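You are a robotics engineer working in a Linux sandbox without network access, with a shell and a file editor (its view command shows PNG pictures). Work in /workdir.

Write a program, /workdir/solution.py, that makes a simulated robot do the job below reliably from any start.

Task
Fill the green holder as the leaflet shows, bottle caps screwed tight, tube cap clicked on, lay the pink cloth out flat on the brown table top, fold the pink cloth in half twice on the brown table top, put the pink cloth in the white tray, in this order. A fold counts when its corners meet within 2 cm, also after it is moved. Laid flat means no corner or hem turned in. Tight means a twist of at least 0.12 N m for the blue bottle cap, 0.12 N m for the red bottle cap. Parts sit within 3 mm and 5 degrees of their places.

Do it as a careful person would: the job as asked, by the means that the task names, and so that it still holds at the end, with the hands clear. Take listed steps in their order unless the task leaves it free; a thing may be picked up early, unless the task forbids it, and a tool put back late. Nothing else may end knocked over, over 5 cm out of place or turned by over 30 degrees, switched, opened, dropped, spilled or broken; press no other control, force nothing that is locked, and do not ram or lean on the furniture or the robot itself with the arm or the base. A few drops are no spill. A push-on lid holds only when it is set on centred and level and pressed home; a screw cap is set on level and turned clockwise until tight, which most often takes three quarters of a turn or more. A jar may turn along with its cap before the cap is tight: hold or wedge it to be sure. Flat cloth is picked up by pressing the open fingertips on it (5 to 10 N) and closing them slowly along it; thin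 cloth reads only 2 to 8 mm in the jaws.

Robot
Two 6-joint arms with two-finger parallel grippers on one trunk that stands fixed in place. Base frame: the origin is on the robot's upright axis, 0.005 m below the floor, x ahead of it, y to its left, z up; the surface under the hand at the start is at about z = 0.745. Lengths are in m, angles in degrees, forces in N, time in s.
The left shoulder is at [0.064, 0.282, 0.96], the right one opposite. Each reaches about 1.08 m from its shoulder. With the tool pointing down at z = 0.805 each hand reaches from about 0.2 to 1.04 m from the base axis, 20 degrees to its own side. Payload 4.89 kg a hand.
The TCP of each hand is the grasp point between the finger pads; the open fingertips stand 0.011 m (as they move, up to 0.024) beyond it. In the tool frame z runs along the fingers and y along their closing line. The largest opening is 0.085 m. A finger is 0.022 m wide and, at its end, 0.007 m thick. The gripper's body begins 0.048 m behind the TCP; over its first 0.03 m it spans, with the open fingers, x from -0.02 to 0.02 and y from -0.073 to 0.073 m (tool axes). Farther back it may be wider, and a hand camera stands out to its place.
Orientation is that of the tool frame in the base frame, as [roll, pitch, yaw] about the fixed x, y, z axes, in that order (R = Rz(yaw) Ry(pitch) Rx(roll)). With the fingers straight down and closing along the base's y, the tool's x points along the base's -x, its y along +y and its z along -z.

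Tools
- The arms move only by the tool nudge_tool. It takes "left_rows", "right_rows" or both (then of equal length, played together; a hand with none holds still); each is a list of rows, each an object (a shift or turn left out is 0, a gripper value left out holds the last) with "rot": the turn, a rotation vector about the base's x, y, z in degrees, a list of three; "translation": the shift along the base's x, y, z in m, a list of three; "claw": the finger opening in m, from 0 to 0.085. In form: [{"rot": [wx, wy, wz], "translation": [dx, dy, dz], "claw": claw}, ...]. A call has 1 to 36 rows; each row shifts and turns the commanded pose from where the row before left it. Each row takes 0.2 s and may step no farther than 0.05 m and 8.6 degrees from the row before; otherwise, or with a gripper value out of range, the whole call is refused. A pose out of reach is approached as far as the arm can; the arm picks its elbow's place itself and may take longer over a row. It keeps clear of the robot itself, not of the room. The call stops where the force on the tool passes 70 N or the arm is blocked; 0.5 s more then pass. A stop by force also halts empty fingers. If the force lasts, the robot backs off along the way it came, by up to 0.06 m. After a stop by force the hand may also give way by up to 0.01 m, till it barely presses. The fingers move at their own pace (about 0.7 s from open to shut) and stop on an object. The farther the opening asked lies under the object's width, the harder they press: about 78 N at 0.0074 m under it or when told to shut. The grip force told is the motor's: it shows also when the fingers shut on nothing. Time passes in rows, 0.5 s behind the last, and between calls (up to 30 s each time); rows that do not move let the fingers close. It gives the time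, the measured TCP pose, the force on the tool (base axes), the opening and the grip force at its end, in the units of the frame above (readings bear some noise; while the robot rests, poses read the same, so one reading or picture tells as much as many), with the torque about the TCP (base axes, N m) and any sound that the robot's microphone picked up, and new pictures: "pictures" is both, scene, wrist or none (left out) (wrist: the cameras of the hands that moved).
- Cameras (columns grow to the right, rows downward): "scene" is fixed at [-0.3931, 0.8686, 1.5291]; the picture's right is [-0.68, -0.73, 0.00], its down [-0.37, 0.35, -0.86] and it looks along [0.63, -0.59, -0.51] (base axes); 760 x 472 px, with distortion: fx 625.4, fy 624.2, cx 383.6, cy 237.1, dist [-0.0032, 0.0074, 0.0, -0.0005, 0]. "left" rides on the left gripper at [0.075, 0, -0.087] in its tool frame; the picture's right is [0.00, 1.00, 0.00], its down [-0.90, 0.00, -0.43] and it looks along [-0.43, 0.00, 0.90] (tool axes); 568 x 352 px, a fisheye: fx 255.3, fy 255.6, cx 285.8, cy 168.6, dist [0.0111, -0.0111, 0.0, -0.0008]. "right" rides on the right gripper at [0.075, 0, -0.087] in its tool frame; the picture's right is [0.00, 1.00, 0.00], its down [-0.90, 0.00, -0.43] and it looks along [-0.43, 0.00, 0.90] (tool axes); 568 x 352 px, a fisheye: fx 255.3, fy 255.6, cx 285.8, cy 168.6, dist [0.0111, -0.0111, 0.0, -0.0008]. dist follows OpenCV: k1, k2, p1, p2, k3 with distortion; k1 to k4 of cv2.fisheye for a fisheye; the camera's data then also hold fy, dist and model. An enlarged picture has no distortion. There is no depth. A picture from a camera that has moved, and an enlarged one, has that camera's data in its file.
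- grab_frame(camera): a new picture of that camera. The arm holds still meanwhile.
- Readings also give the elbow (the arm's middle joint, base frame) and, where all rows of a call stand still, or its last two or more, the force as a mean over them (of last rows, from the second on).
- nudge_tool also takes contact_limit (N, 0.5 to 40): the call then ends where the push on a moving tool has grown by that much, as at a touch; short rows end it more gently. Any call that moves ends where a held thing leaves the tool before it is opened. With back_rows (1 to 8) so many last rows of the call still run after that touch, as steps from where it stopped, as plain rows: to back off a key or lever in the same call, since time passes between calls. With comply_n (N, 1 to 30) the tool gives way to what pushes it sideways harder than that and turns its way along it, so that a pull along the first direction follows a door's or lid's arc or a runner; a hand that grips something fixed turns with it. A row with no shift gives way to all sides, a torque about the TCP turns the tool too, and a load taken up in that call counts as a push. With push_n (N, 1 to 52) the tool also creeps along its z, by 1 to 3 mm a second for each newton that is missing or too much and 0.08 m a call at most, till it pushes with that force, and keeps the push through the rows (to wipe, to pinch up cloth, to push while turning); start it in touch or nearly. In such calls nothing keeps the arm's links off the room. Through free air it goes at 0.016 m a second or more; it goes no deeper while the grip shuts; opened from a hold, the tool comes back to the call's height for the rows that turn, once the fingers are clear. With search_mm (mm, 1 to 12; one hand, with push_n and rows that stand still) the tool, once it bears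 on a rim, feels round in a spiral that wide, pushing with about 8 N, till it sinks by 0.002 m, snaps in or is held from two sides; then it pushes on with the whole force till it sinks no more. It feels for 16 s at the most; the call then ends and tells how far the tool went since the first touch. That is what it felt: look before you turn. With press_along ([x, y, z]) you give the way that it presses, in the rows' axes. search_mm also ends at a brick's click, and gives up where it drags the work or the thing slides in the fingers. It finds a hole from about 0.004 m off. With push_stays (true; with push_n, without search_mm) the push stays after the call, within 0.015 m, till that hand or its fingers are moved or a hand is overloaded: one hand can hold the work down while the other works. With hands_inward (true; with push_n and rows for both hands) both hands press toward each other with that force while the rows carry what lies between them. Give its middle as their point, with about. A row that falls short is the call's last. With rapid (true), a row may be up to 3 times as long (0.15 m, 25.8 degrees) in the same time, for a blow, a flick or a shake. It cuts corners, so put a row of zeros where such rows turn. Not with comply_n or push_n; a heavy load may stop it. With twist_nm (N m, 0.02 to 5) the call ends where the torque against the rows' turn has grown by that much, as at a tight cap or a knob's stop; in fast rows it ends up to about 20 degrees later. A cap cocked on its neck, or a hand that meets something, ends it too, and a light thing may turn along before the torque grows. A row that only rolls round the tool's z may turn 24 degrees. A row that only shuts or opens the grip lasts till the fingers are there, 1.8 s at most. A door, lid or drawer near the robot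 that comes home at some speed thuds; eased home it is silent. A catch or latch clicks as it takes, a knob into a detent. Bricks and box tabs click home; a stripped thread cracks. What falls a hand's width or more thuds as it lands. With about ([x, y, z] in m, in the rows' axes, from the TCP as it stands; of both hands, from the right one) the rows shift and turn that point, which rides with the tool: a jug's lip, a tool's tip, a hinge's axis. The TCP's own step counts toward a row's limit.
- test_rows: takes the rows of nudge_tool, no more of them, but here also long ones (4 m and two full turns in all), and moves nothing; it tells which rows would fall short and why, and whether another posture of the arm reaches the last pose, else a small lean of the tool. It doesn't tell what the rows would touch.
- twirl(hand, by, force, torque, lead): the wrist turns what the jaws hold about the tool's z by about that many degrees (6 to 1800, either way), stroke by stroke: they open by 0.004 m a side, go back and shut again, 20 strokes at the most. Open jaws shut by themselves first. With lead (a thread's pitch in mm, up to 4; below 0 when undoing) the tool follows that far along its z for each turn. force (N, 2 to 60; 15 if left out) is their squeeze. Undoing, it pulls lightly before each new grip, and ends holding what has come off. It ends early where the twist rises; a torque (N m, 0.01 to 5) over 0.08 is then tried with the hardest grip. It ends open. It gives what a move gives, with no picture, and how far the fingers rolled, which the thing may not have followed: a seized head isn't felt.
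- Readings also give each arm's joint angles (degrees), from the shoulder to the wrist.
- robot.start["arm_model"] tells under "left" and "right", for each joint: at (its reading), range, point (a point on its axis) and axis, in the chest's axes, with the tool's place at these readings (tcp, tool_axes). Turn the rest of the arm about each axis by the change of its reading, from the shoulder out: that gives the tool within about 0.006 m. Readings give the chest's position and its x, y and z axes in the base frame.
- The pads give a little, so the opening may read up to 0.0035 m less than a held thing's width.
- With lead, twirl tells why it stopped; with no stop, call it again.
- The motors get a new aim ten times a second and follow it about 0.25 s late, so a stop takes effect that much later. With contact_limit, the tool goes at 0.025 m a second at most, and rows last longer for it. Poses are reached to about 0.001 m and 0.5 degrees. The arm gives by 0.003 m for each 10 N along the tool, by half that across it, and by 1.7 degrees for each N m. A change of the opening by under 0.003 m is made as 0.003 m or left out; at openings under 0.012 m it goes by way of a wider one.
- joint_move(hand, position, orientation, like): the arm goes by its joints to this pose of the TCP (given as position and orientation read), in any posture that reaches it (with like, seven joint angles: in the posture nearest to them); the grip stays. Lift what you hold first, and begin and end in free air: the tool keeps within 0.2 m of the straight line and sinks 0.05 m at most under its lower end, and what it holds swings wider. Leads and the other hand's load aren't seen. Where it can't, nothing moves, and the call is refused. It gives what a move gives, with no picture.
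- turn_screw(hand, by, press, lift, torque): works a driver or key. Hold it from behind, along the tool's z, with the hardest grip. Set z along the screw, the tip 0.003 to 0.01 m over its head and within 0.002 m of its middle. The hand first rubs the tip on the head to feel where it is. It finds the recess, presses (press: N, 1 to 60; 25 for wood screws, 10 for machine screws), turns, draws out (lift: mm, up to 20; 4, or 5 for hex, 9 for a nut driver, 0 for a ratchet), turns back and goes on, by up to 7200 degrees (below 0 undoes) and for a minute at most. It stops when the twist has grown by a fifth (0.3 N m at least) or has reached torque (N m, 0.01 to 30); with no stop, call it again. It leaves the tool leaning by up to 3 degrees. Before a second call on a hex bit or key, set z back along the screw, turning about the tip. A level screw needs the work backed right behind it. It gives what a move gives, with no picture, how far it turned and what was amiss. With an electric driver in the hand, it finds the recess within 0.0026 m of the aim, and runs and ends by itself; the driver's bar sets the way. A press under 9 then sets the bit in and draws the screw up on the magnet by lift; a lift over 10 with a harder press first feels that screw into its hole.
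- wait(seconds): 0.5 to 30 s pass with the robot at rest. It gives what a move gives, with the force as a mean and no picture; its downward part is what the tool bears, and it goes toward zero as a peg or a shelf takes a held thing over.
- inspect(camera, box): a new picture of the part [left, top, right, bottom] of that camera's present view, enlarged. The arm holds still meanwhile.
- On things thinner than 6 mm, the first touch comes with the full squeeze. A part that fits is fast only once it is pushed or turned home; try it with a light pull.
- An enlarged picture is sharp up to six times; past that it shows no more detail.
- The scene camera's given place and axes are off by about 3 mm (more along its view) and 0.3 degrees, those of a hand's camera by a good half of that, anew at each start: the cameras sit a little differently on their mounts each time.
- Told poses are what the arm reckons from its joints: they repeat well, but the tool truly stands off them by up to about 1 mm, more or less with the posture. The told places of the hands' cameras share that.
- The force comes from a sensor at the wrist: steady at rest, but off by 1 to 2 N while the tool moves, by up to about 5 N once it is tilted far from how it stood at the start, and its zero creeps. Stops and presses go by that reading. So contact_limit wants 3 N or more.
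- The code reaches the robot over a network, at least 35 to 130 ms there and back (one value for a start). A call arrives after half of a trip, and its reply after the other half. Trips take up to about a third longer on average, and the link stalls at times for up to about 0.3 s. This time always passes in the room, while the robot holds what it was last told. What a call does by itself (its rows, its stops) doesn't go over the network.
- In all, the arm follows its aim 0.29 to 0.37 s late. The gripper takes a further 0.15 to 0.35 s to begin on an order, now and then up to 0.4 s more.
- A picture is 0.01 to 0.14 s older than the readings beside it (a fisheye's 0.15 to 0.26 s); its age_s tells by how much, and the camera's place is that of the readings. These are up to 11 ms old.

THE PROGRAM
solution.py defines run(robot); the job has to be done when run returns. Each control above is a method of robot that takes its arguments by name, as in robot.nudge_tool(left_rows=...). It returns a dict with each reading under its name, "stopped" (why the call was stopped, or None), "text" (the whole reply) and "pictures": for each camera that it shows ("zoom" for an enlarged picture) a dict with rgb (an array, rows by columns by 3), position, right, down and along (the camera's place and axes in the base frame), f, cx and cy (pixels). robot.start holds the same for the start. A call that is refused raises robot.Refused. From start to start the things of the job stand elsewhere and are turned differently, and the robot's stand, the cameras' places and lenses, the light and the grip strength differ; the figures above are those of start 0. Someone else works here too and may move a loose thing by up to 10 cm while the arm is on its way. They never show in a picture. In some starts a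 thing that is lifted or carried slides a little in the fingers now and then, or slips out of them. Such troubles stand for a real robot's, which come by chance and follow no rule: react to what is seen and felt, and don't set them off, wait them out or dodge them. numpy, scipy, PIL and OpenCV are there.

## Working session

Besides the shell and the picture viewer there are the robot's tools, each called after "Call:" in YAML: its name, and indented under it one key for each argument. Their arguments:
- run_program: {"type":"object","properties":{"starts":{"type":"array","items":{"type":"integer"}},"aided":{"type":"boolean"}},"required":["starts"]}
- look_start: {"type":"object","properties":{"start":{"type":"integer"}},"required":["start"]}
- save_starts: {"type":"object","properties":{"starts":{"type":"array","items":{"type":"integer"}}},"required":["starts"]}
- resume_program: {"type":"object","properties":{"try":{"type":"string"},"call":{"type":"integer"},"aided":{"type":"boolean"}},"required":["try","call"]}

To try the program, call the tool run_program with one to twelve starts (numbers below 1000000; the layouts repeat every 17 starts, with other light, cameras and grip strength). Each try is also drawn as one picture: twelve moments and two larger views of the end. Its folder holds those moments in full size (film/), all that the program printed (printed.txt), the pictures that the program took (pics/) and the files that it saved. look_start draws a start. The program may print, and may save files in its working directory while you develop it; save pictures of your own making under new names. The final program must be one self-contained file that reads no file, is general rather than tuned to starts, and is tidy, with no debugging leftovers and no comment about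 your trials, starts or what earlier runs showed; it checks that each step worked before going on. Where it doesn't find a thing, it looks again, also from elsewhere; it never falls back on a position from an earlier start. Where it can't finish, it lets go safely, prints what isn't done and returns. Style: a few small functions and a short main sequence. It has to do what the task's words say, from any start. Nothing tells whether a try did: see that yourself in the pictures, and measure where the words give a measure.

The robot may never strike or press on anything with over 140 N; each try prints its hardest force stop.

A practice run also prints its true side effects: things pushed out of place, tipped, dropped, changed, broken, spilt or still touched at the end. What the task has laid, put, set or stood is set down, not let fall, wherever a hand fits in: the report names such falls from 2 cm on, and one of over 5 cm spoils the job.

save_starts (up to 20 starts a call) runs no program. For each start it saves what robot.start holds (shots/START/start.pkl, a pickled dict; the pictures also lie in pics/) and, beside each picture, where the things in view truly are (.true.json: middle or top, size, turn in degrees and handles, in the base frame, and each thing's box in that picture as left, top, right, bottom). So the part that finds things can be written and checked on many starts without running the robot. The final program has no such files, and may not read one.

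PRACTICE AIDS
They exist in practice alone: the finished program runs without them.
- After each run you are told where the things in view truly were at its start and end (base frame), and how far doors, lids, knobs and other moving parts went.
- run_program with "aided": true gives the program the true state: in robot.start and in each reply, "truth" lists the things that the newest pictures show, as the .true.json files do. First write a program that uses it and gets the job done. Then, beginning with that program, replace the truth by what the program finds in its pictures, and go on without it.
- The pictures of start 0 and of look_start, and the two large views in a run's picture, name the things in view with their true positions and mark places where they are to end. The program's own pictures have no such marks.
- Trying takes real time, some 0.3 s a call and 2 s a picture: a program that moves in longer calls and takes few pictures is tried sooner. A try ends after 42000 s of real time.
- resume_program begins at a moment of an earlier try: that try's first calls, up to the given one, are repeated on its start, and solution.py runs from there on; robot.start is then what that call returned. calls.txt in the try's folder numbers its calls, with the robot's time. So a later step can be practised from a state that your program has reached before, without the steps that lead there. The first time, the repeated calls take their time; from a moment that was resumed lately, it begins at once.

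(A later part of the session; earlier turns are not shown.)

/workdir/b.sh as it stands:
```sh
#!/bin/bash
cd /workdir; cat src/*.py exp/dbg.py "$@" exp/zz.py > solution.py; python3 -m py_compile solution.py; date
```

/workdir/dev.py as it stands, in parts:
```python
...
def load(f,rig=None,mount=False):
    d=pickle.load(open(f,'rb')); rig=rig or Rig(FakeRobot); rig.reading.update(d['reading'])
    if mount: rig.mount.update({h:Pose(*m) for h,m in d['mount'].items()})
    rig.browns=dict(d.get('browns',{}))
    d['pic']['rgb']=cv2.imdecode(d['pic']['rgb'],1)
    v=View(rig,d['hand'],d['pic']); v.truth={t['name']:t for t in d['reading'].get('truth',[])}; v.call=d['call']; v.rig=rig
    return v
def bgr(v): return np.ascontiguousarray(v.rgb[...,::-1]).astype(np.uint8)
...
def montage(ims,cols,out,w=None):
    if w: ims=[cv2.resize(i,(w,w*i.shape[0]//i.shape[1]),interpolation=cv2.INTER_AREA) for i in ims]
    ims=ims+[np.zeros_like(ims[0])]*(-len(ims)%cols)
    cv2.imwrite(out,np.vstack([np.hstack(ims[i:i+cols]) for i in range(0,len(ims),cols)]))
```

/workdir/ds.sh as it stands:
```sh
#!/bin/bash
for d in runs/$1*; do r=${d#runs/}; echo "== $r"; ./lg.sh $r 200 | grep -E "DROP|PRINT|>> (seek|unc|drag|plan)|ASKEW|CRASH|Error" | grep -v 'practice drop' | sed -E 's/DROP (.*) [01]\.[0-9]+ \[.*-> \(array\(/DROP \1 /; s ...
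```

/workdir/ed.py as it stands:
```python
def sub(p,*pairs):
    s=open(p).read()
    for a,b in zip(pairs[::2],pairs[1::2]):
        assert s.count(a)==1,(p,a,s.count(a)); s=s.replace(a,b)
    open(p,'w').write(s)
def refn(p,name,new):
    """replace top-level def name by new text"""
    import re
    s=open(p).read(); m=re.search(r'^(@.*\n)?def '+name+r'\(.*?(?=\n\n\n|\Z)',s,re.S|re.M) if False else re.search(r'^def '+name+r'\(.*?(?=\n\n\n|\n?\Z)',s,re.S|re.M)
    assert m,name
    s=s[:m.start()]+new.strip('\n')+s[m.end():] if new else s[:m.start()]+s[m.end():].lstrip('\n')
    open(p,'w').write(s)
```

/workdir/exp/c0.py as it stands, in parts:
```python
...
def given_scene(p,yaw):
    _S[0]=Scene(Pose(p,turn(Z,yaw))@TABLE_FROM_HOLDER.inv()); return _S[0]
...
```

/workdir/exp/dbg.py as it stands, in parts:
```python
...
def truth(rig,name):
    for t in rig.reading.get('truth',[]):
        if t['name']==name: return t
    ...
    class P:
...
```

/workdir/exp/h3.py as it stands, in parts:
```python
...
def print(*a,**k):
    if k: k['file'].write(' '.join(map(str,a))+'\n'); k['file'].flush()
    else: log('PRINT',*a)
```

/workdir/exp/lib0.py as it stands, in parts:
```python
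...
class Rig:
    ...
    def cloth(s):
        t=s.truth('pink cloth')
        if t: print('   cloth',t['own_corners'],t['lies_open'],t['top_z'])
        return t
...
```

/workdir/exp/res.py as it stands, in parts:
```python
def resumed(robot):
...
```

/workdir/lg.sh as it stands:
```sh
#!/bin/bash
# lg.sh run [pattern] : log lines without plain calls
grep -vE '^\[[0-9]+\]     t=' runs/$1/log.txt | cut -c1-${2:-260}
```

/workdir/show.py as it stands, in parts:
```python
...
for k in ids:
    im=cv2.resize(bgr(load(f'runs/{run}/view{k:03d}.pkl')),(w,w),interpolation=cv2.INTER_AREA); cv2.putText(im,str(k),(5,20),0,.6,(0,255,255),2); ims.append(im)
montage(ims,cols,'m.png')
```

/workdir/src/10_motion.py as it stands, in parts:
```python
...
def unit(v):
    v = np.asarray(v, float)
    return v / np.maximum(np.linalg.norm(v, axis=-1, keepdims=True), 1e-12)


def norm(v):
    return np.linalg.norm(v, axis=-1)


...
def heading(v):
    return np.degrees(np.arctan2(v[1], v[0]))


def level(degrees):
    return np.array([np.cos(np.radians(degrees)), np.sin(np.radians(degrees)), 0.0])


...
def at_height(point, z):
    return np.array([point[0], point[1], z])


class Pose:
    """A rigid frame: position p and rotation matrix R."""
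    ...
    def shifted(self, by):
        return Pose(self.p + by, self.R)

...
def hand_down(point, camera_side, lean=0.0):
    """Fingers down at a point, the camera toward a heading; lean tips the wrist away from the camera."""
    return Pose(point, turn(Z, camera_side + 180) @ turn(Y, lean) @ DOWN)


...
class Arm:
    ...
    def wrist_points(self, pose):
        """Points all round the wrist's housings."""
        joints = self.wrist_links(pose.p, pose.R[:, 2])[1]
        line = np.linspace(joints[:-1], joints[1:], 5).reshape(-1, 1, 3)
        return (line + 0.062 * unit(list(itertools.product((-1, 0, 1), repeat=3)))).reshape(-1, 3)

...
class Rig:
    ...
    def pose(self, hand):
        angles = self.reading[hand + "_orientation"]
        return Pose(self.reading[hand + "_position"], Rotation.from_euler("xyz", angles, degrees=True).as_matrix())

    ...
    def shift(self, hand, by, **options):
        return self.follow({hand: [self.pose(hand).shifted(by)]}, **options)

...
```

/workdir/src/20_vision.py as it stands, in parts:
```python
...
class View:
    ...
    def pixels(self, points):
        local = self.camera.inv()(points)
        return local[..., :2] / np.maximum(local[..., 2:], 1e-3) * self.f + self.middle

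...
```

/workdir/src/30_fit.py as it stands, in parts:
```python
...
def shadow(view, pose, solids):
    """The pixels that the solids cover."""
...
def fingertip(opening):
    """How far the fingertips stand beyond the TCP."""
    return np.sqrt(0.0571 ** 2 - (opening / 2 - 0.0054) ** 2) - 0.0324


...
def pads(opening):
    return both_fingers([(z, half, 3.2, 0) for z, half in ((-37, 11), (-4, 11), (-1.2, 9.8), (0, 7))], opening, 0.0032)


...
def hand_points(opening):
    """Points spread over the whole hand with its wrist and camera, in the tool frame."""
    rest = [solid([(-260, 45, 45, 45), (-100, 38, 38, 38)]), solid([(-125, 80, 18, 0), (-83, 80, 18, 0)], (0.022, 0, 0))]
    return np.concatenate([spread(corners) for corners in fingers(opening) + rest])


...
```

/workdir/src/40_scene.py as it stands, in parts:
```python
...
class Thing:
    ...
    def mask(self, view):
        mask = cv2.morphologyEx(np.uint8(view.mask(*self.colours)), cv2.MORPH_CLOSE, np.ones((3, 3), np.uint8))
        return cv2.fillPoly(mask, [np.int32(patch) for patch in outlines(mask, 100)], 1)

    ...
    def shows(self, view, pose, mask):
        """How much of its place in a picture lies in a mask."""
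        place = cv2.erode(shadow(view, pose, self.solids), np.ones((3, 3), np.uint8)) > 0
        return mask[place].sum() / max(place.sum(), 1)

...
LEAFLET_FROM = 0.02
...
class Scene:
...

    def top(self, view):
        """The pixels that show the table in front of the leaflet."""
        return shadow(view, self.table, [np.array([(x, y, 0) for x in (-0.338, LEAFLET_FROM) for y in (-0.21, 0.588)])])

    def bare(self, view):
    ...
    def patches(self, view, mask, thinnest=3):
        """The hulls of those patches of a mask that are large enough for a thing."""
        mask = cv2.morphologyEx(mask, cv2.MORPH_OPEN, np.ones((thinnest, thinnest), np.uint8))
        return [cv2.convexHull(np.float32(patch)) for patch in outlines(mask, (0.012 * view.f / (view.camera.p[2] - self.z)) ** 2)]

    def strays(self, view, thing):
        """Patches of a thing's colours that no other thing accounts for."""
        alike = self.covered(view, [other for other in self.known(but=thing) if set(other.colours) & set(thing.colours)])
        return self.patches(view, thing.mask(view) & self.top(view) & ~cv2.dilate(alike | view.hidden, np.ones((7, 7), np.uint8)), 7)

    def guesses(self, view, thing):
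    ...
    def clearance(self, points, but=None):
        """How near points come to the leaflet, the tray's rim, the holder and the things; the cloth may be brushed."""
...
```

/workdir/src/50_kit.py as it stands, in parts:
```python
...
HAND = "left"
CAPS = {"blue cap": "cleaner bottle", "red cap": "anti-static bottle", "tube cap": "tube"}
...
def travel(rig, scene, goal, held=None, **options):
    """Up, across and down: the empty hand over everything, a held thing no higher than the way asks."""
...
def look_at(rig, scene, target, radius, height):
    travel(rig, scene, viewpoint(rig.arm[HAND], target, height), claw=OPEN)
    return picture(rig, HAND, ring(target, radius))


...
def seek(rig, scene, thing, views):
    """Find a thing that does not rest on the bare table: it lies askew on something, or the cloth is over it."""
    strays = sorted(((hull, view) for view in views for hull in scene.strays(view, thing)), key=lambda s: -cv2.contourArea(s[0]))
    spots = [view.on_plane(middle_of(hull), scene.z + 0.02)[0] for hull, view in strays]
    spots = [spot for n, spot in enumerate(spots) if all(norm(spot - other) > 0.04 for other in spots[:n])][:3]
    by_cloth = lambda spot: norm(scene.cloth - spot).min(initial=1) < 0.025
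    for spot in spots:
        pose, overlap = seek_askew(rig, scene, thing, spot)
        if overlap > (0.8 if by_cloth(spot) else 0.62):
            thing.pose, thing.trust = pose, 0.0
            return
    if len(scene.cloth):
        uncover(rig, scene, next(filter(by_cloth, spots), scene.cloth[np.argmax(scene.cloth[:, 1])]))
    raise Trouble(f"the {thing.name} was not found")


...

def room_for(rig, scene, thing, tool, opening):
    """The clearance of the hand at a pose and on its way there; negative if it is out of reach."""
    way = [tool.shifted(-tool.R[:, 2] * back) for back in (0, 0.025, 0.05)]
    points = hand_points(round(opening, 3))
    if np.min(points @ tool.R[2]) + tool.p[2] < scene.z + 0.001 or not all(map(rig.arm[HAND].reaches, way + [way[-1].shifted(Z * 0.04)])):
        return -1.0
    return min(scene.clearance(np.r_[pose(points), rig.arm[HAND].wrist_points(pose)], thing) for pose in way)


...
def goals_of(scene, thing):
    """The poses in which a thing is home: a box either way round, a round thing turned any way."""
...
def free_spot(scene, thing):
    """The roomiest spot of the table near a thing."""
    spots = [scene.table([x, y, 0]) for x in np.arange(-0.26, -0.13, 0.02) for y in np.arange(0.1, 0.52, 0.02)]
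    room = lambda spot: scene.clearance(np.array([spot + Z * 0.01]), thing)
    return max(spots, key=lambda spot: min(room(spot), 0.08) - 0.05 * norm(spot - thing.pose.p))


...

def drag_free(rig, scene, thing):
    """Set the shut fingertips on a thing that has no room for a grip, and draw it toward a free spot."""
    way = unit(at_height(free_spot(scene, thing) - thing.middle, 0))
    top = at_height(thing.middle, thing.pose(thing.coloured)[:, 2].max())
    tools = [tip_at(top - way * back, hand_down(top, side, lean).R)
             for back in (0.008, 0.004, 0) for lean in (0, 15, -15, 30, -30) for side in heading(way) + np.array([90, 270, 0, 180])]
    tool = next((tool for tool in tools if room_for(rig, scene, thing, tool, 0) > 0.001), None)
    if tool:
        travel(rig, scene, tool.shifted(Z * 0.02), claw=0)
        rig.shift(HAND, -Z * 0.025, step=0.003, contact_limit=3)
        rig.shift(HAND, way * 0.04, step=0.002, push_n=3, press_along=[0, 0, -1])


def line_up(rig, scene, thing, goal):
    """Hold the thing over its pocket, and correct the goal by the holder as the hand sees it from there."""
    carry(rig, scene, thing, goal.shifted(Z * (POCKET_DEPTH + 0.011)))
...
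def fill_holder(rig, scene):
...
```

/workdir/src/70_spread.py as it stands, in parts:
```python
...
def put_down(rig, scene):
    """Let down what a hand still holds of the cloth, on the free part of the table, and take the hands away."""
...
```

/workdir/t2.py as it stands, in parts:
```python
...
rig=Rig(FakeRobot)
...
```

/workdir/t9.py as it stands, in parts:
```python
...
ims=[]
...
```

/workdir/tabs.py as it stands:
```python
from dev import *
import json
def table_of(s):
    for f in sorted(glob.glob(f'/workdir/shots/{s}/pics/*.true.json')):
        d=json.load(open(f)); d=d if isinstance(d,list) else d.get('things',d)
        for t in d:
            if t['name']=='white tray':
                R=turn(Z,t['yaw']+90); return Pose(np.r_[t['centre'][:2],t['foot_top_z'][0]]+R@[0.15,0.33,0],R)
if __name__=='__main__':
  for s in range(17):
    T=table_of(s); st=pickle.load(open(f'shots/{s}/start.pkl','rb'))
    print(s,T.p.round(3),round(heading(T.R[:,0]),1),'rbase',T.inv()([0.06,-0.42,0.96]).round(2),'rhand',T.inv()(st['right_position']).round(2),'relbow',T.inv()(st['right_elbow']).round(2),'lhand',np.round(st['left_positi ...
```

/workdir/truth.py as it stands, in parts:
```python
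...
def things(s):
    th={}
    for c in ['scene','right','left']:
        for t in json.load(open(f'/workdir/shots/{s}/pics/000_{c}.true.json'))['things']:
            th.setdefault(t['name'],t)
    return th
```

```bash
cd /workdir && python3 - <<'E'
from ed import *
refn('src/50_kit.py','room_for','''def room_for(rig, scene, thing, tool, opening):
    """The clearance of hand and wrist at a pose and on their way there; negative if it is out of reach."""
    arm, way = rig.arm[HAND], [tool.shifted(-tool.R[:, 2] * back) for back in (0, 0.025, 0.05)]
    points = lambda pose: np.r_[pose(hand_points(round(opening, 3))), arm.wrist_points(pose)]
    if not all(map(arm.reaches, way + [way[-1].shifted(Z * 0.04)])) or points(tool)[:, 2].min() < scene.z + 0.001:
        return -1.0
    return min(scene.clearance(points(pose), thing) for pose in way)
''')
refn('src/50_kit.py','drag_free','''def drag_free(rig, scene, thing):
    """Set the shut fingertips on a thing that has no room for a grip, and draw it away from its neighbours."""
    spot, points = free_spot(scene, thing), thing.pose(thing.points)
    gain = lambda way: sum(scene.clearance(points + way * by, thing) for by in (0.015, 0.04)) - 0.3 * norm(thing.middle + way * 0.04 - spot)
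    way = max((scene.table.R @ level(angle) for angle in range(0, 360, 45)), key=gain)
    top = at_height(thing.middle, thing.pose(thing.coloured)[:, 2].max())
    for back, lean, side in itertools.product((0.006, 0.003, 0, -0.003), (0, 15, -15, 30, -30, 45, -45), (90, 270, 0, 180)):
        tool = hand_down(top - way * back, heading(way) + side, lean)
        tool = tool.shifted(-tool.R @ (0.009 * np.sign(lean), 0, fingertip(0)))
        if room_for(rig, scene, thing, tool, 0) > 0.001:
            travel(rig, scene, tool.shifted(Z * 0.02), claw=0)
            rig.shift(HAND, -Z * 0.025, step=0.003, contact_limit=3)
            rig.shift(HAND, way * 0.04, step=0.002, push_n=3, press_along=[0, 0, -1])
            return
''')
sub('src/50_kit.py','''    """Find a thing that does not rest on the bare table: it lies askew on something, or the cloth is over it."""
''','''    """Find a thing that does not rest on the bare table: it lies on its neck or on something else, or under the cloth."""
    if thing.name in CAPS:
        neck = goals_of(scene, thing)[0].shifted(Z * 0.004)
        view = look_at(rig, scene, neck.p, 0.1, 0.22)
        if thing.shows(view, neck, thing.mask(view)) > 0.75:
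            thing.pose, thing.trust = neck, 0.0
            return
''')
sub('src/40_scene.py','''    def top(self, view):
        """The pixels that show the table in front of the leaflet."""
        return shadow(view, self.table, [np.array([(x, y, 0) for x in (-0.338, LEAFLET_FROM) for y in (-0.21, 0.588)])])
''','''    def top(self, view, beyond=0.0):
        """The pixels that show the table in front of the leaflet, and so much of the bench beyond its left end."""
        return shadow(view, self.table, [np.array([(x, y, 0) for x in (-0.338, LEAFLET_FROM) for y in (-0.21, 0.588 + beyond)])])
''','''        """Patches of a thing's colours that no other thing accounts for."""
''','''        """Patches of a thing's colours that no other thing accounts for, as far as it may have rolled."""
''','''        return self.patches(view, thing.mask(view) & self.top(view) & ~cv2.dilate(alike | view.hidden, np.ones((7, 7), np.uint8)), 7)
''','''        free = self.top(view, 0.2 * thing.round) & ~cv2.dilate(alike | view.hidden, np.ones((7, 7), np.uint8))
        return self.patches(view, thing.mask(view) & free, 7)
''')
E
python3 - <<'E'
from dev import *
for lean in (30,-30):
    t=hand_down([0,0,0],40,lean); t=t.shifted(-t.R @ (0.009 * np.sign(lean), 0, fingertip(0))); P=t(np.concatenate(pads(0))); print(lean,P[P[:,2].argmin()])
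E
cat t2.py; time python3 t2.py
```

```text
30 [-0.0088 -0.0158 -0.0084]
-30 [ 0.017   0.0059 -0.0084]
from dev import *
from tabs import table_of
import time
rig=Rig(FakeRobot)
for s in (0,8):
  T=table_of(s); sc=Scene(T@TABLE_FROM_HOLDER.inv())
  for n in LEAFLET_ORDER:
    th=sc.things[n]; out=[]; t0=time.time()
    for R in [turn(X,90)]+[turn(Y,90)]*(not th.round)+[turn(X,180)]*(n in CAPS):
      r=''
      for yaw in range(10,360,45 if R[2,2]>-.5 else 360):
        th.pose=Pose(T([-.2,.3,0]),turn(Z,yaw))@Pose(Z*-np.min(th.corners@R[2]),R)
        ways = [g for g in grips(th, [th.hold],.01) if n not in CAPS or g.tool.R[2, 2] < -0.999]
        if plan(rig,sc,th,ways,goals_of(sc,th)): r+='D'; continue
        p=plan_aside(rig,sc,th); r+='-' if not p else 'U' if p[1].R[2,2]>.9 else 'L'
      out.append(r)
    print(s,n,out,round(time.time()-t0),flush=True); th.pose=goals_of(sc,th)[0].shifted(Z*.002*(n in CAPS)); th.home=True
0 cleaner bottle ['DDDDDDDD', 'DDDDDDDD'] 1
0 anti-static bottle ['UUUUUUUU', 'DDDDDDDD'] 5
0 blue cap ['UUUUUUUU', 'L'] 12
0 red cap ['UUUUUUUU', 'L'] 13
0 brush ['DDDDDDDD'] 5
0 tube ['DDLDDDDD'] 7
0 tube cap ['UULUUUUU', 'L'] 16
0 block ['DDLDDDDD', 'LDDDDDDD'] 7
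0 blower ['DULDDUDD'] 12
8 cleaner bottle ['DDDDDDDD', 'DDDDDDDD'] 1
8 anti-static bottle ['UUUUUUUU', 'UDDDDDDD'] 4
8 blue cap ['UULUUUUU', 'L'] 12
8 red cap ['UULUUUUU', 'L'] 14
8 brush ['DLLDDDDD'] 5
8 tube ['DDLDDDDD'] 6
8 tube cap ['UULUUUUU', 'L'] 15
8 block ['DDLDDDDD', 'LUUUUUUU'] 12
8 blower ['DULUDDUD'] 9
real	2m33.755s
user	2m33.895s
sys	0m0.036s
```

```bash
cd /workdir && python3 - <<'E'
from ed import *
sub('src/50_kit.py','(0.009 * np.sign(lean), 0, fingertip(0))','(-0.009 * np.sign(lean), 0, fingertip(0))')
E
cat exp/known.py exp/res.py; cat > exp/h4.py <<'E'
def run(robot):
    rig=resumed(robot); scene=given_scene([0.76251, -0.07413, 0.74536],4.89); rig.mount['left']=Pose([-0.0005, 0.00045, -0.00125])
    global LEAFLET_ORDER
    for n in LEAFLET_ORDER[:4]:
        th=scene.things[n]; th.pose=goals_of(scene,th)[0]; th.home=True
    LEAFLET_ORDER=LEAFLET_ORDER[4:5]
    fill_holder(rig,scene); put_down(rig,scene)
E
./b.sh exp/k0.py exp/c0.py exp/h1.py exp/res.py exp/h4.py; sed -n 190,200p runs/061_start0/calls.txt | cut -c1-100
```

```text
KNOWN={'9': ([0.80515, -0.13137, 0.73986], -5.24, [6e-05, 0.00073, -0.00464]), '16': ([0.91478, -0.01808, 0.74866], 2.35, [-0.00133, -0.00025, 0.0006]), '7': ([0.82303, -0.08517, 0.73566], 0.8, [0.0021, 0.00158, -0.00277]), '11': ([0.77418, -0.08988, 0.72986], -2.29, [0.00084, 0.00116, 0.00109]), '13': ([0.81284, -0.1005, 0.74886], -0.16, [-0.0021, 0.00057, -0.00078]), '0': ([0.76276, -0.07362, 0.74516], 4.91, [-0.0004, 0.00057, -0.00113]), '10': ([0.77226, -0.08081, 0.73586], -2.86, [-0.00102, 0.00239, -0.00303]), '6': ([0.80557, -0.05801, 0.74136], -6.07, [3e-05, -0.002, -0.00157]), '15': ([0.80267, -0.01862, 0.74246], -3.57, [0.00022, 0.00138, -0.00116]), '14': ([0.85762, 0.02251, 0.74506], 5.82, [0.00074, 0.00029,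 0.0007])}
def resumed_scene(robot):
    rig=resumed(robot); T=true_table(rig)
    k=min(KNOWN,key=lambda k:norm(T.p-KNOWN[k][0])); p,yaw,m=KNOWN[k]; log('RESUMED',k)
    scene=given_scene(p,yaw); rig.mount['left']=Pose(m); rig.arm['right'].table=scene.table
    return rig,scene
def closecam(rig,p,tag='',r=36):
    if not _cam: _cam.update(rig.call('grab_frame',camera='scene')['pictures']['scene'])
    c=_cam; d=p-c['position']; u=c['f']*np.array([d@c['right'],d@c['down']])/(d@c['along'])+[c['cx'],c['cy']]
    u=np.clip(u,r+1,[758-r,470-r])
    z=rig.call('inspect',camera='scene',box=[int(v) for v in (*(u-[r,r*.75]),*(u+[r,r*.75]))])['pictures']['zoom']; cv2.imwrite(f'c{len(_views):03d}.jpg',z['rgb'][...,::-1]); _views.append(0)
    return corners(rig,tag)
_cam={}
def corners(rig,tag=''):
    for cam in ('left','right','scene'):
        if truth(rig,'pink cloth') and 'own_corners' in truth(rig,'pink cloth') and rig.reading.get('pictures'): break
        rig.call('grab_frame',camera=cam)
    return _S[0].table.inv()(cloth_truth(rig,_S[0].table,tag)['own_corners'])

def resumed(robot):
    st=robot.start
    if 'arm_model' not in st or 'left' not in st.get('pictures',{}):
        st.update(robot.wait(seconds=0.5))
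        st['arm_model']={'left': {'at': [2.68, 12.69, 0.0, 93.26, 105.97, 90.01, 2.64], 'range': [[-170.0, 170.0], [-95.0, 112.0], [0.0, 0.0], [2.0, 164.0], [-66.0, 273.0], [-170.0, 170.0], [-175.0, 175.0]], 'point': [[0.06, 0.42, 0.0], [0.0536, 0.2821, 0.0], [0.0536, 0.2821, 0.0], [0.153, 0.4086, 0.4146], [0.5295, 0.3911, 0.3069], [0.5235, 0.2642, 0.3069], [0.6235, 0.2595, 0.2069]], 'axis': [[0.0, 0.0, -1.0], [0.0467, 0.9989, 0.0], [0.0, 0.0, 0.0], [0.0467, 0.9989, 0.0], [-0.0467, -0.9989, 0.0], [0.9989, -0.0467, 0.0004], [-0.0004, -0.0002, 1.0]], 'slides': [False, False, False, False, False, False, False], 'tcp': [0.6235, 0.2596, 0.0649], 'tool_axes': [[-1.0, 0.0005, -0.0004], [0.0005, 1.0, 0.0002], [0.0004, 0.0002, -1.0]]}, 'right': {'at': [11.77, 4.04, 0.0, 101.62, 105.59, 90.02, 11.87], 'range': [[-170.0, 170.0], [-95.0, 112.0], [0.0, 0.0], [2.0, 164.0], [-66.0, 273.0], [-170.0, 170.0], [-175.0, 175.0]], 'point': [[0.06, -0.42, 0.0], [0.0318, -0.2849, 0.0], [0.0318, -0.2849, 0.0], [0.0879, -0.407, 0.4239], [0.4574, -0.33, 0.3182], [0.4315, -0.2057, 0.3182], [0.5293, -0.1853, 0.2181]], 'axis': [[0.0, 0.0, 1.0], [-0.204, 0.979, 0.0], [0.0, 0.0, 0.0], [-0.204, 0.979, 0.0], [0.204, -0.979, 0.0], [-0.979, -0.204, 0.0011], [-0.001, -0.0005, -1.0]], 'slides': [False, False, False, False, False, False, False], 'tcp': [0.5291, -0.1854, 0.076], 'tool_axes': [[-1.0, 0.0018, 0.001], [0.0018, 1.0, -0.0005], [-0.001, -0.0005, -1.0]]}}
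        lens=dict(f=255.3,cx=285.8,cy=168.6,rgb=np.zeros((352,568,3),np.uint8))
        st['pictures']={'left':lens,'right':lens}
    return Rig(robot)
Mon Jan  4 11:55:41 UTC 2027
190 479.0 s nudge_tool
191 482.5 s nudge_tool
192 483.9 s nudge_tool
193 485.4 s wait
194 485.5 s grab_frame
195 487.1 s nudge_tool
196 489.9 s nudge_tool
197 490.0 s inspect
198 492.1 s nudge_tool
199 492.2 s inspect
200 497.3 s nudge_tool
```

Call:
resume_program:
  try: "runs/061_start0"
  call: 196
  aided: true

```text
start 0: the program ran to its end; ended at 580 s after 42 calls; force stops 0; side effects: none; picture: runs/062_start0/film.png
truly, at the start (base frame, m): cleaner dropper bottle middle [0.561, 0.352, 0.786], turned 115.0 degrees; anti-static dropper bottle middle [0.578, 0.288, 0.786], turned 144.0 degrees; yellow dusting brush middle [0.502, 0.246, 0.752], turned 94.0 degrees; purple swab tube middle [0.445, 0.389, 0.781], turned -179.0 degrees; orange dust blower middle [0.478, 0.055, 0.791], turned 39.0 degrees; teal polishing block middle [0.612, 0.113, 0.771], turned -70.0 degrees; blue bottle cap middle [0.64, 0.057, 0.757], turned 42.0 degrees; red bottle cap middle [0.622, 0.224, 0.757], turned -147.0 degrees; white tube cap middle [0.551, 0.164, 0.753], turned -112.0 degrees; pink cloth middle [0.674, -0.115, 0.762], its own corners [[0.675, -0.05, 0.746], [0.745, -0.127, 0.746], [0.755, -0.22, 0.746], [0.593, -0.125, 0.746]], 31% lying open; brown table top top [0.764, -0.073, 0.745], turned -85.0 degrees; tray top [0.644, -0.415, 0.749], turned -85.0 degrees; white tray middle [0.644, -0.415, 0.755], turned -85.0 degrees; wiping kit leaflet middle [0.933, 0.184, 0.878], turned -72.0 degrees
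truly, at the end (base frame, m): cleaner dropper bottle middle [0.668, 0.333, 0.79], turned 93.0 degrees; anti-static dropper bottle middle [0.672, 0.287, 0.79], turned 96.0 degrees; yellow dusting brush middle [0.675, 0.253, 0.807], turned -115.0 degrees; purple swab tube middle [0.445, 0.389, 0.781], turned -179.0 degrees; orange dust blower middle [0.478, 0.055, 0.791], turned 39.0 degrees; teal polishing block middle [0.611, 0.113, 0.771], turned -68.0 degrees; blue bottle cap middle [0.668, 0.333, 0.823], turned -135.0 degrees; red bottle cap middle [0.672, 0.287, 0.823], turned 130.0 degrees; white tube cap middle [0.551, 0.164, 0.753], turned -112.0 degrees; pink cloth middle [0.674, -0.115, 0.762], its own corners [[0.675, -0.05, 0.746], [0.745, -0.127, 0.746], [0.755, -0.22, 0.746], [0.593, -0.125, 0.746]], 31% lying open; brown table top top [0.764, -0.073, 0.745], turned -85.0 degrees; tray top [0.644, -0.415, 0.749], turned -85.0 degrees; white tray middle [0.644, -0.415, 0.755], turned -85.0 degrees
Trying again: the hand has no room to take the brush
Trying again: the hand has no room to take the brush
```

```bash
cd /workdir; ./b.sh exp/k0.py exp/c0.py exp/h1.py
```

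```text
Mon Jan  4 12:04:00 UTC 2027
```

Call:
run_program:
  starts: [102,110]
  aided: true

```text
start 102: the program ran to its end; ended at 3034 s after 1226 calls; force stops 0; side effects: wk tray on the floor; wk tray was pushed out of place; picture: runs/063_start102/film.png
truly, at the start (base frame, m): cleaner dropper bottle middle [0.561, 0.352, 0.786], turned 115.0 degrees; anti-static dropper bottle middle [0.578, 0.288, 0.786], turned 144.0 degrees; yellow dusting brush middle [0.502, 0.246, 0.752], turned 94.0 degrees; purple swab tube middle [0.445, 0.39, 0.781], turned -179.0 degrees; orange dust blower middle [0.478, 0.055, 0.791], turned 39.0 degrees; teal polishing block middle [0.612, 0.113, 0.771], turned -70.0 degrees; blue bottle cap middle [0.64, 0.057, 0.757], turned 42.0 degrees; red bottle cap middle [0.622, 0.224, 0.757], turned -147.0 degrees; white tube cap middle [0.551, 0.164, 0.753], turned -112.0 degrees; pink cloth middle [0.674, -0.115, 0.762], its own corners [[0.675, -0.05, 0.746], [0.746, -0.127, 0.746], [0.755, -0.219, 0.746], [0.593, -0.125, 0.746]], 31% lying open; brown table top top [0.764, -0.073, 0.745], turned -85.0 degrees; tray top [0.644, -0.415, 0.749], turned -85.0 degrees; white tray middle [0.644, -0.415, 0.755], turned -85.0 degrees; wiping kit leaflet middle [0.932, 0.185, 0.878], turned -72.0 degrees
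truly, at the end (base frame, m): cleaner dropper bottle middle [0.668, 0.333, 0.79], turned 97.0 degrees; anti-static dropper bottle middle [0.672, 0.287, 0.79], turned 95.0 degrees; yellow dusting brush middle [0.675, 0.253, 0.807], turned 65.0 degrees; purple swab tube middle [0.678, 0.224, 0.785], turned 98.0 degrees; orange dust blower middle [0.681, 0.182, 0.795], turned 18.0 degrees; teal polishing block middle [0.685, 0.135, 0.775], turned -85.0 degrees; blue bottle cap middle [0.668, 0.333, 0.823], turned -13.0 degrees; red bottle cap middle [0.672, 0.287, 0.823], turned 119.0 degrees; white tube cap middle [0.678, 0.224, 0.819], turned -165.0 degrees; pink cloth middle [0.619, -0.057, 0.751], its own corners [[0.682, 0.011, 0.75], [0.679, 0.014, 0.756], [0.686, 0.016, 0.753], [0.681, 0.014, 0.75]], 26% lying open; brown table top top [0.764, -0.073, 0.745], turned -85.0 degrees; tray top [0.178, -0.406, 0.009], turned -76.0 degrees
Trying again: the cloth has slipped out
Trying again: the hands cannot get at the cloth
Trying again: the next corner of the cloth does not show
Trying again: the cloth has slipped out
Trying again: the corners of the folded cloth do not meet
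Trying again: the hands cannot get at the cloth
Trying again: the hands cannot get at the cloth
Trying again: the hands cannot get at the cloth
Trying again: the white tray was not found
Trying again: the white tray was not found
Trying again: the cloth has slipped out
Trying again: the hands cannot get at the cloth
Trying again: the white tray was not found
Trying again: the hands cannot get at the cloth
Trying again: the next corner of the cloth does not show
Trying again: the hands cannot get at the cloth
Trying again: the white tray was not found
Trying again: the hands cannot get at the cloth
Trying again: the white tray was not found
Stopped, because the pink cloth does not lie folded in the tray. Not done: spread, fold and put away the cloth.

start 110: the program ran to its end; ended at 1638 s after 542 calls; force stops 0; side effects: none; picture: runs/063_start110/film.png
truly, at the start (base frame, m): cleaner dropper bottle middle [0.732, 0.073, 0.774], turned -70.0 degrees; anti-static dropper bottle middle [0.767, 0.514, 0.774], turned -53.0 degrees; yellow dusting brush middle [0.629, 0.345, 0.74], turned 110.0 degrees; purple swab tube middle [0.772, 0.319, 0.769], turned 56.0 degrees; orange dust blower middle [0.867, 0.062, 0.779], turned -68.0 degrees; teal polishing block middle [0.673, 0.159, 0.759], turned 173.0 degrees; blue bottle cap middle [0.819, 0.449, 0.745], turned -14.0 degrees; red bottle cap middle [0.721, 0.384, 0.745], turned -108.0 degrees; white tube cap middle [0.751, 0.208, 0.741], turned 5.0 degrees; pink cloth middle [0.871, -0.082, 0.751], its own corners [[0.851, -0.016, 0.734], [0.937, -0.081, 0.738], [0.973, -0.179, 0.734], [0.787, -0.094, 0.734]], 32% lying open; brown table top top [0.953, -0.02, 0.733], turned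 -87.0 degrees; tray top [0.821, -0.358, 0.737], turned -87.0 degrees; white tray middle [0.821, -0.358, 0.743], turned -87.0 degrees
truly, at the end (base frame, m): cleaner dropper bottle middle [0.871, 0.389, 0.778], turned 93.0 degrees; anti-static dropper bottle middle [0.874, 0.343, 0.778], turned 91.0 degrees; yellow dusting brush middle [0.875, 0.31, 0.795], turned 69.0 degrees; purple swab tube middle [0.877, 0.279, 0.773], turned -14.0 degrees; orange dust blower middle [0.88, 0.236, 0.783], turned -107.0 degrees; teal polishing block middle [0.881, 0.191, 0.763], turned -87.0 degrees; blue bottle cap middle [0.871, 0.389, 0.811], turned 74.0 degrees; red bottle cap middle [0.874, 0.343, 0.811], turned -33.0 degrees; white tube cap middle [0.877, 0.279, 0.807], turned -65.0 degrees; pink cloth middle [0.877, -0.102, 0.742], its own corners [[0.903, 0.1, 0.744], [0.758, -0.109, 0.742], [0.953, -0.153, 0.762], [0.778, -0.13, 0.751]], 41% lying open; brown table top top [0.953, -0.02, 0.733], turned -87.0 degrees; tray top [0.821, -0.358, 0.737], turned -87.0 degrees; white tray middle [0.821, -0.358, 0.743], turned -87.0 degrees
Trying again: the hands cannot get at the cloth
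Trying again: the cloth has slipped out
Trying again: the next corner of the cloth does not show
Stopped, because the pink cloth does not lie flat. Not done: spread, fold and put away the cloth.
```

```bash
cd /workdir; python3 cs.py '063*' | cut -c1-1200; cat cm.py
```

```text
063_start102 [0.76224, -0.07372, 0.74406] 4.97 moun KIT@166 0.31e0 SHAKE 0.31e1 0.30e0 !as slipped out 0.22e0 SHAKE 0.13e0 !t at the cloth 0.20e0 SHAKE 0.32e0 0.57e1 ! does not show 0.49e1 EDGE !as slipped out 0.20e0 SHAKE 0.34e0 0.46e1 0.86e4 STR 0.96e4 FLAT@316(skew -8) 0.48e2 
     first_fold@328 [290, 0, 3] [-293, 0, 2] box 0.3005 0.1519 0.484 0.25e0 
     second_fold@341 max 9 [[0,0,-2],[-3,0,3],[1,-1,-5],[2,1,3]] box 0.1551 0.1518 0.252 0.25e0 
     prescoop@346 max 9 [[0,0,-2],[-3,0,3],[1,-1,-5],[2,1,3]] box 0.1546 0.1509 0.25 w0.0077 0.24e0 
     tray@355 max 55 [[4,-6,-8],[5,-15,-4],[-18,30,18],[10,-11,-6]] box 0.1535 0.1805 0.243 !th do not meet 0.15e0 0.25e0 SHAKE 0.15e0 !t at the cloth 0.24e0 0.24e0 SHAKE 0.15e0 !t at the cloth 0.22e0 0.22e0 SHAKE 0.26e0 !t at the cloth 0.20e0 SHAKE 0.28e0 0.47e0 0.80e2 EDGE 0.87e3 EDGE 0.91e4 STR 0.96e4 FLAT@499(skew -5) 0.48e2 
     first_fold@511 [-1, 2, 3] [0, 1, 1] box 0.3017 0.1537 0.485 0.25e0 
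     second_fold@524 max 19 [[9,0,6],[-1,1,8],[-4,-2,-8],[-3,1,-6]] box 0.1523 0.1548 0.246 ! was not found 0.25e0 SHAKE 0.27e1 0.36e1 0.48e0 SHAKE 0.34e0 0.52e2 0.89e4 STR 0.97e4 FLAT@618(skew -1) 0.49e2 0.49e2 
     first_fold@632 [-5, 1, 19] [-3, 0, 10] box 0.3036 0.1557 0.494 0.25e0 
     second_fold@644 max 16 [[5,1,0],[-4,-2,8],[1,-1,-7],[-2,2,-2]] box 0.1546 0.1539 0.253 ! was not found 0.25e0 SHAKE 0.34e0 0.40e0 !as slipped out 0.38e0 SHAKE 0.33e0 0.48e1 0.34e1 EDGE 0.34e1 SHAKE 0.24e0 0.38e0 0.74e0 SHAKE 0.35e0 0.43e1 0.43e0 SHAKE 0.21e0 !t at the cloth 0.15e0 SHAKE 0.38e0 0.55e1 0.70e1 EDGE 0.87e4 STR 0.95e4 STR 0.95e4 FLAT@900(skew 8) 0.48e2 
     first_fold@912 [-291, 1, 4] [-292, 0, 1] box 0.2986 0.1511 0.48 0.25e0 
     second_fold@924 max 24 [[3,1,1],[0,2,-7],[-5,2,-8],[3,-4,14]] box 0.1519 0.1572 0.247 ! was not found 0.25e0 SHAKE 0.19e0 !t at the cloth 0.15e0 SHAKE 0.17e0 0.27e0 ! does not show 0.29e0 SHAKE 0.17e0 !t at the cloth 0.16e0 SHAKE 0.30e0 0.33e0 0.48e3 EDGE 0.89e4 STR 0.96e4 FLAT@1064(skew -7) 0.48e2 
     first_fold@1076 [288, -5, 2] [291, 1, 6] box 0.2987 0.1519 0.478 0.26e0 
     second_fold@1088 max 22 [[-10,-1,-3],[11,3,2],[2,-5,4],[-4,3,-2]] box 0.1557 0.157  0.256 ! was not found 0.26e0 SHAKE 0.16e0 !t at the cloth 0.25e0 SHAKE 0.30e0 0.34e0 0.86e3 EDGE 0.91e4 STR 0.97e4 STR 0.96e4 FLAT@1186(skew 5) 0.49e2 
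     first_fold@1198 [-291, 2, 3] [289, -2, 0] box 0.3039 0.1516 0.489 0.26e0 
     second_fold@1211 max 8 [[4,2,1],[-1,0,-2],[-3,1,4],[-1,-3,-2]] box 0.1554 0.1553 0.256 ! was not found !way the cloth.
063_start110 [0.95136, -0.02017, 0.73326] 2.94 moun KIT@166 0.31e0 SHAKE 0.39e0 !t at the cloth 0.28e0 SHAKE !as slipped out 0.31e0 SHAKE 0.37e0 0.50e0 0.82e3 EDGE 0.82e3 EDGE 0.92e2 EDGE 0.92e4 STR 0.94e2 EDGE 0.91e2 EDGE 0.86e1 EDGE 0.81e0 SHAKE 0.40e0 0.47e0 0.89e2 EDGE 0.88e2 EDGE 0.88e2 EDGE 0.88e0 SHAKE 0.40e0 0.44e1 0.80e1 EDGE 0.85e1 EDGE 0.81e1 EDGE 0.79e0 SHAKE 0.34e0 0.59e0 0.52e0 SHAKE 0.47e0 0.40e0 ! does not show FLAT@538(skew 312) !way the cloth.
import cv2,glob,sys,numpy as np
# cm.py RUNGLOB [cols w] [pattern]: montage of cloth views
cols=int(sys.argv[2]) if len(sys.argv)>2 else 5; w=int(sys.argv[3]) if len(sys.argv)>3 else 300
pat=sys.argv[4] if len(sys.argv)>4 else 'c*.jpg'
ims=[]
for d in sorted(glob.glob('runs/'+sys.argv[1])):
  for f in sorted(glob.glob(d+'/'+pat)):
    i=cv2.imread(f); s=w/max(i.shape[:2]); i=cv2.resize(i,None,fx=s,fy=s,interpolation=cv2.INTER_AREA)
    c=np.zeros((int(w*(0.63 if 'scene' in pat else 1))+1,w+1,3),np.uint8); i=i[:c.shape[0],:c.shape[1]]; c[:i.shape[0],:i.shape[1]]=i
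    cv2.putText(c,d.split('start')[1]+':'+f.split('/')[-1][:4],(3,14),0,.5,(255,255,0),1); ims.append(c)
ims+=[ims[0]*0]*(-len(ims)%cols)
cv2.imwrite('m.png',np.vstack([np.hstack(ims[i:i+cols]) for i in range(0,len(ims),cols)]))
```

```bash
cd /workdir; python3 cm.py '063_start110' 7 220
```

```text
(no output)
```

View /workdir/m.png

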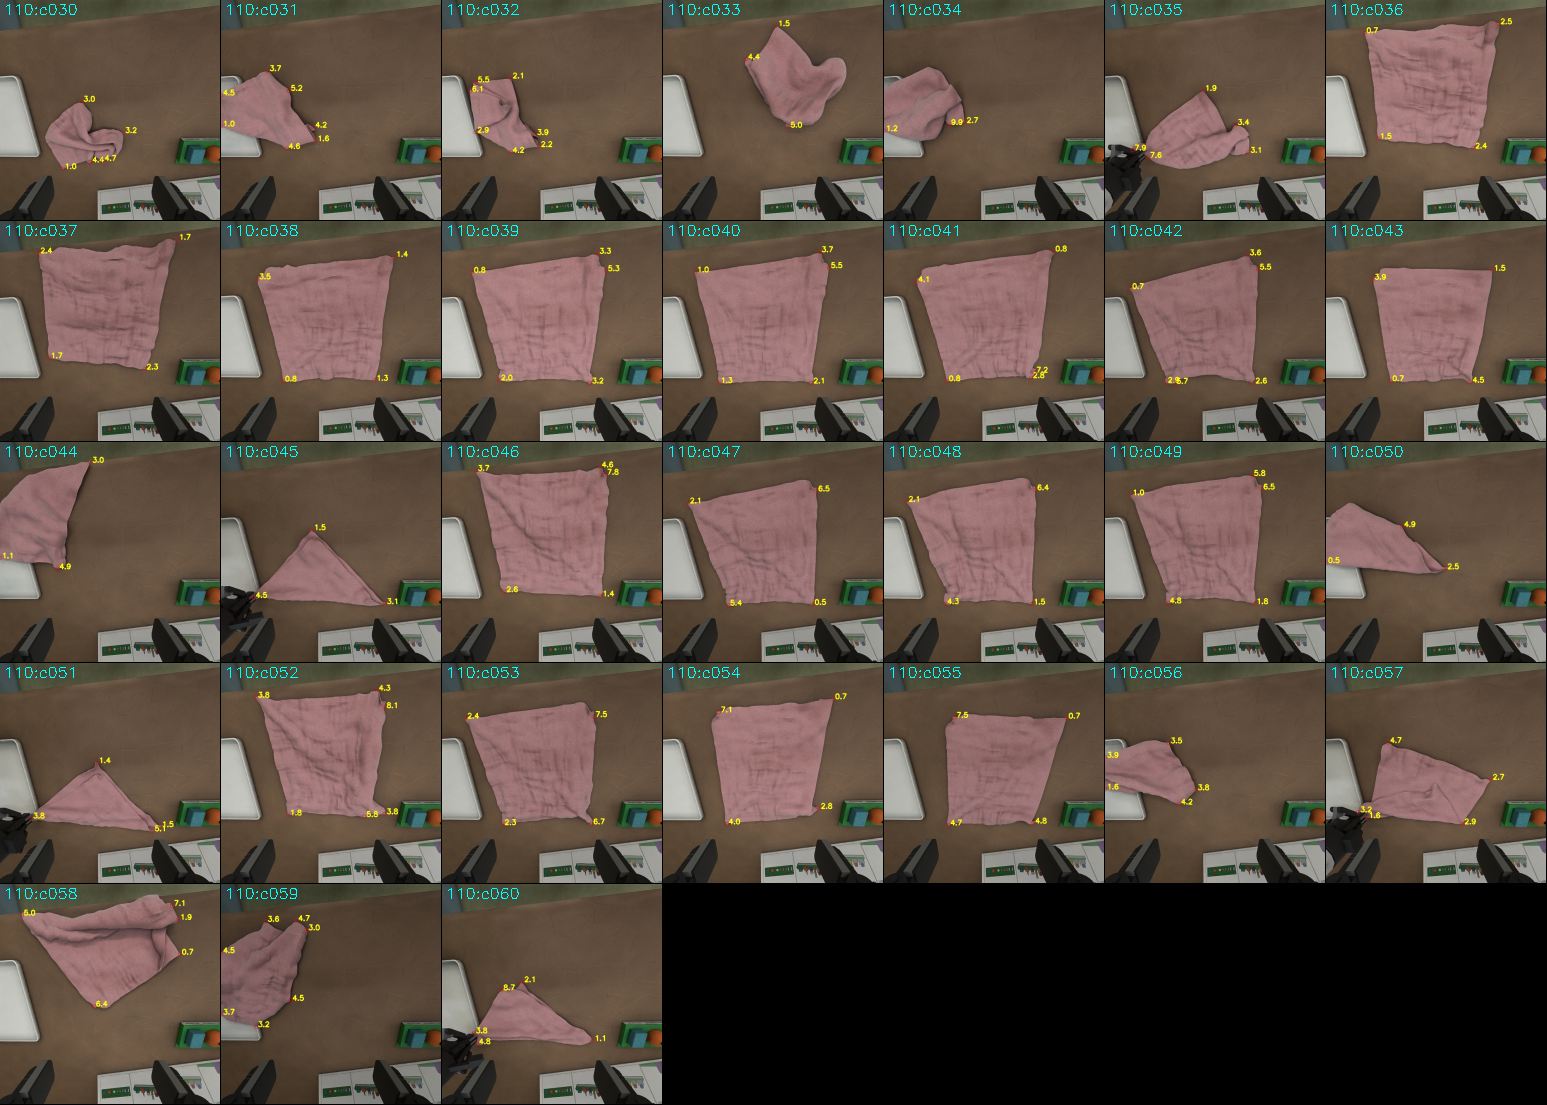

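```bash
cd /workdir && cat > cz.py <<'E'
from dev import *
# cz.py RUN ids : the four true corners, rectified from above
run=sys.argv[1]; ims=[]
def rect(v,p,z,r=.045,n=190):
    g=np.linspace(r,-r,n); P=np.stack([*np.meshgrid(p[0]+g,p[1]+g,indexing='ij'),np.full((n,n),z)],-1)
    u=np.float32(v.pixels(P)); return cv2.remap(bgr(v),u[...,0],u[...,1],cv2.INTER_CUBIC)
for k in map(int,sys.argv[2].split(',')):
    v=load(f'runs/{run}/view{k:03d}.pkl',mount=True); C=np.array(v.truth['pink cloth']['own_corners']); z=C[:,2].min()
    for i,c in enumerate(C):
        im=rect(v,c+unit(C.mean(0)-c)*.015,z); d=-unit(C.mean(0)-c)*.015; cv2.circle(im,(int(95-d[1]/.045*95),int(95-d[0]/.045*95)),2,(255,255,0),-1)
        cv2.putText(im,f'{k}:{i} z{1000*(c[2]-z):.0f}',(3,14),0,.5,(0,255,255),1); ims.append(np.clip(im*1.35,0,255).astype(np.uint8))
montage(ims,8,'m.png')
E
python3 cz.py 063_start110 36,37,38,39,40,41,42,43,46,47,48,49
```

```text
(no output)
```

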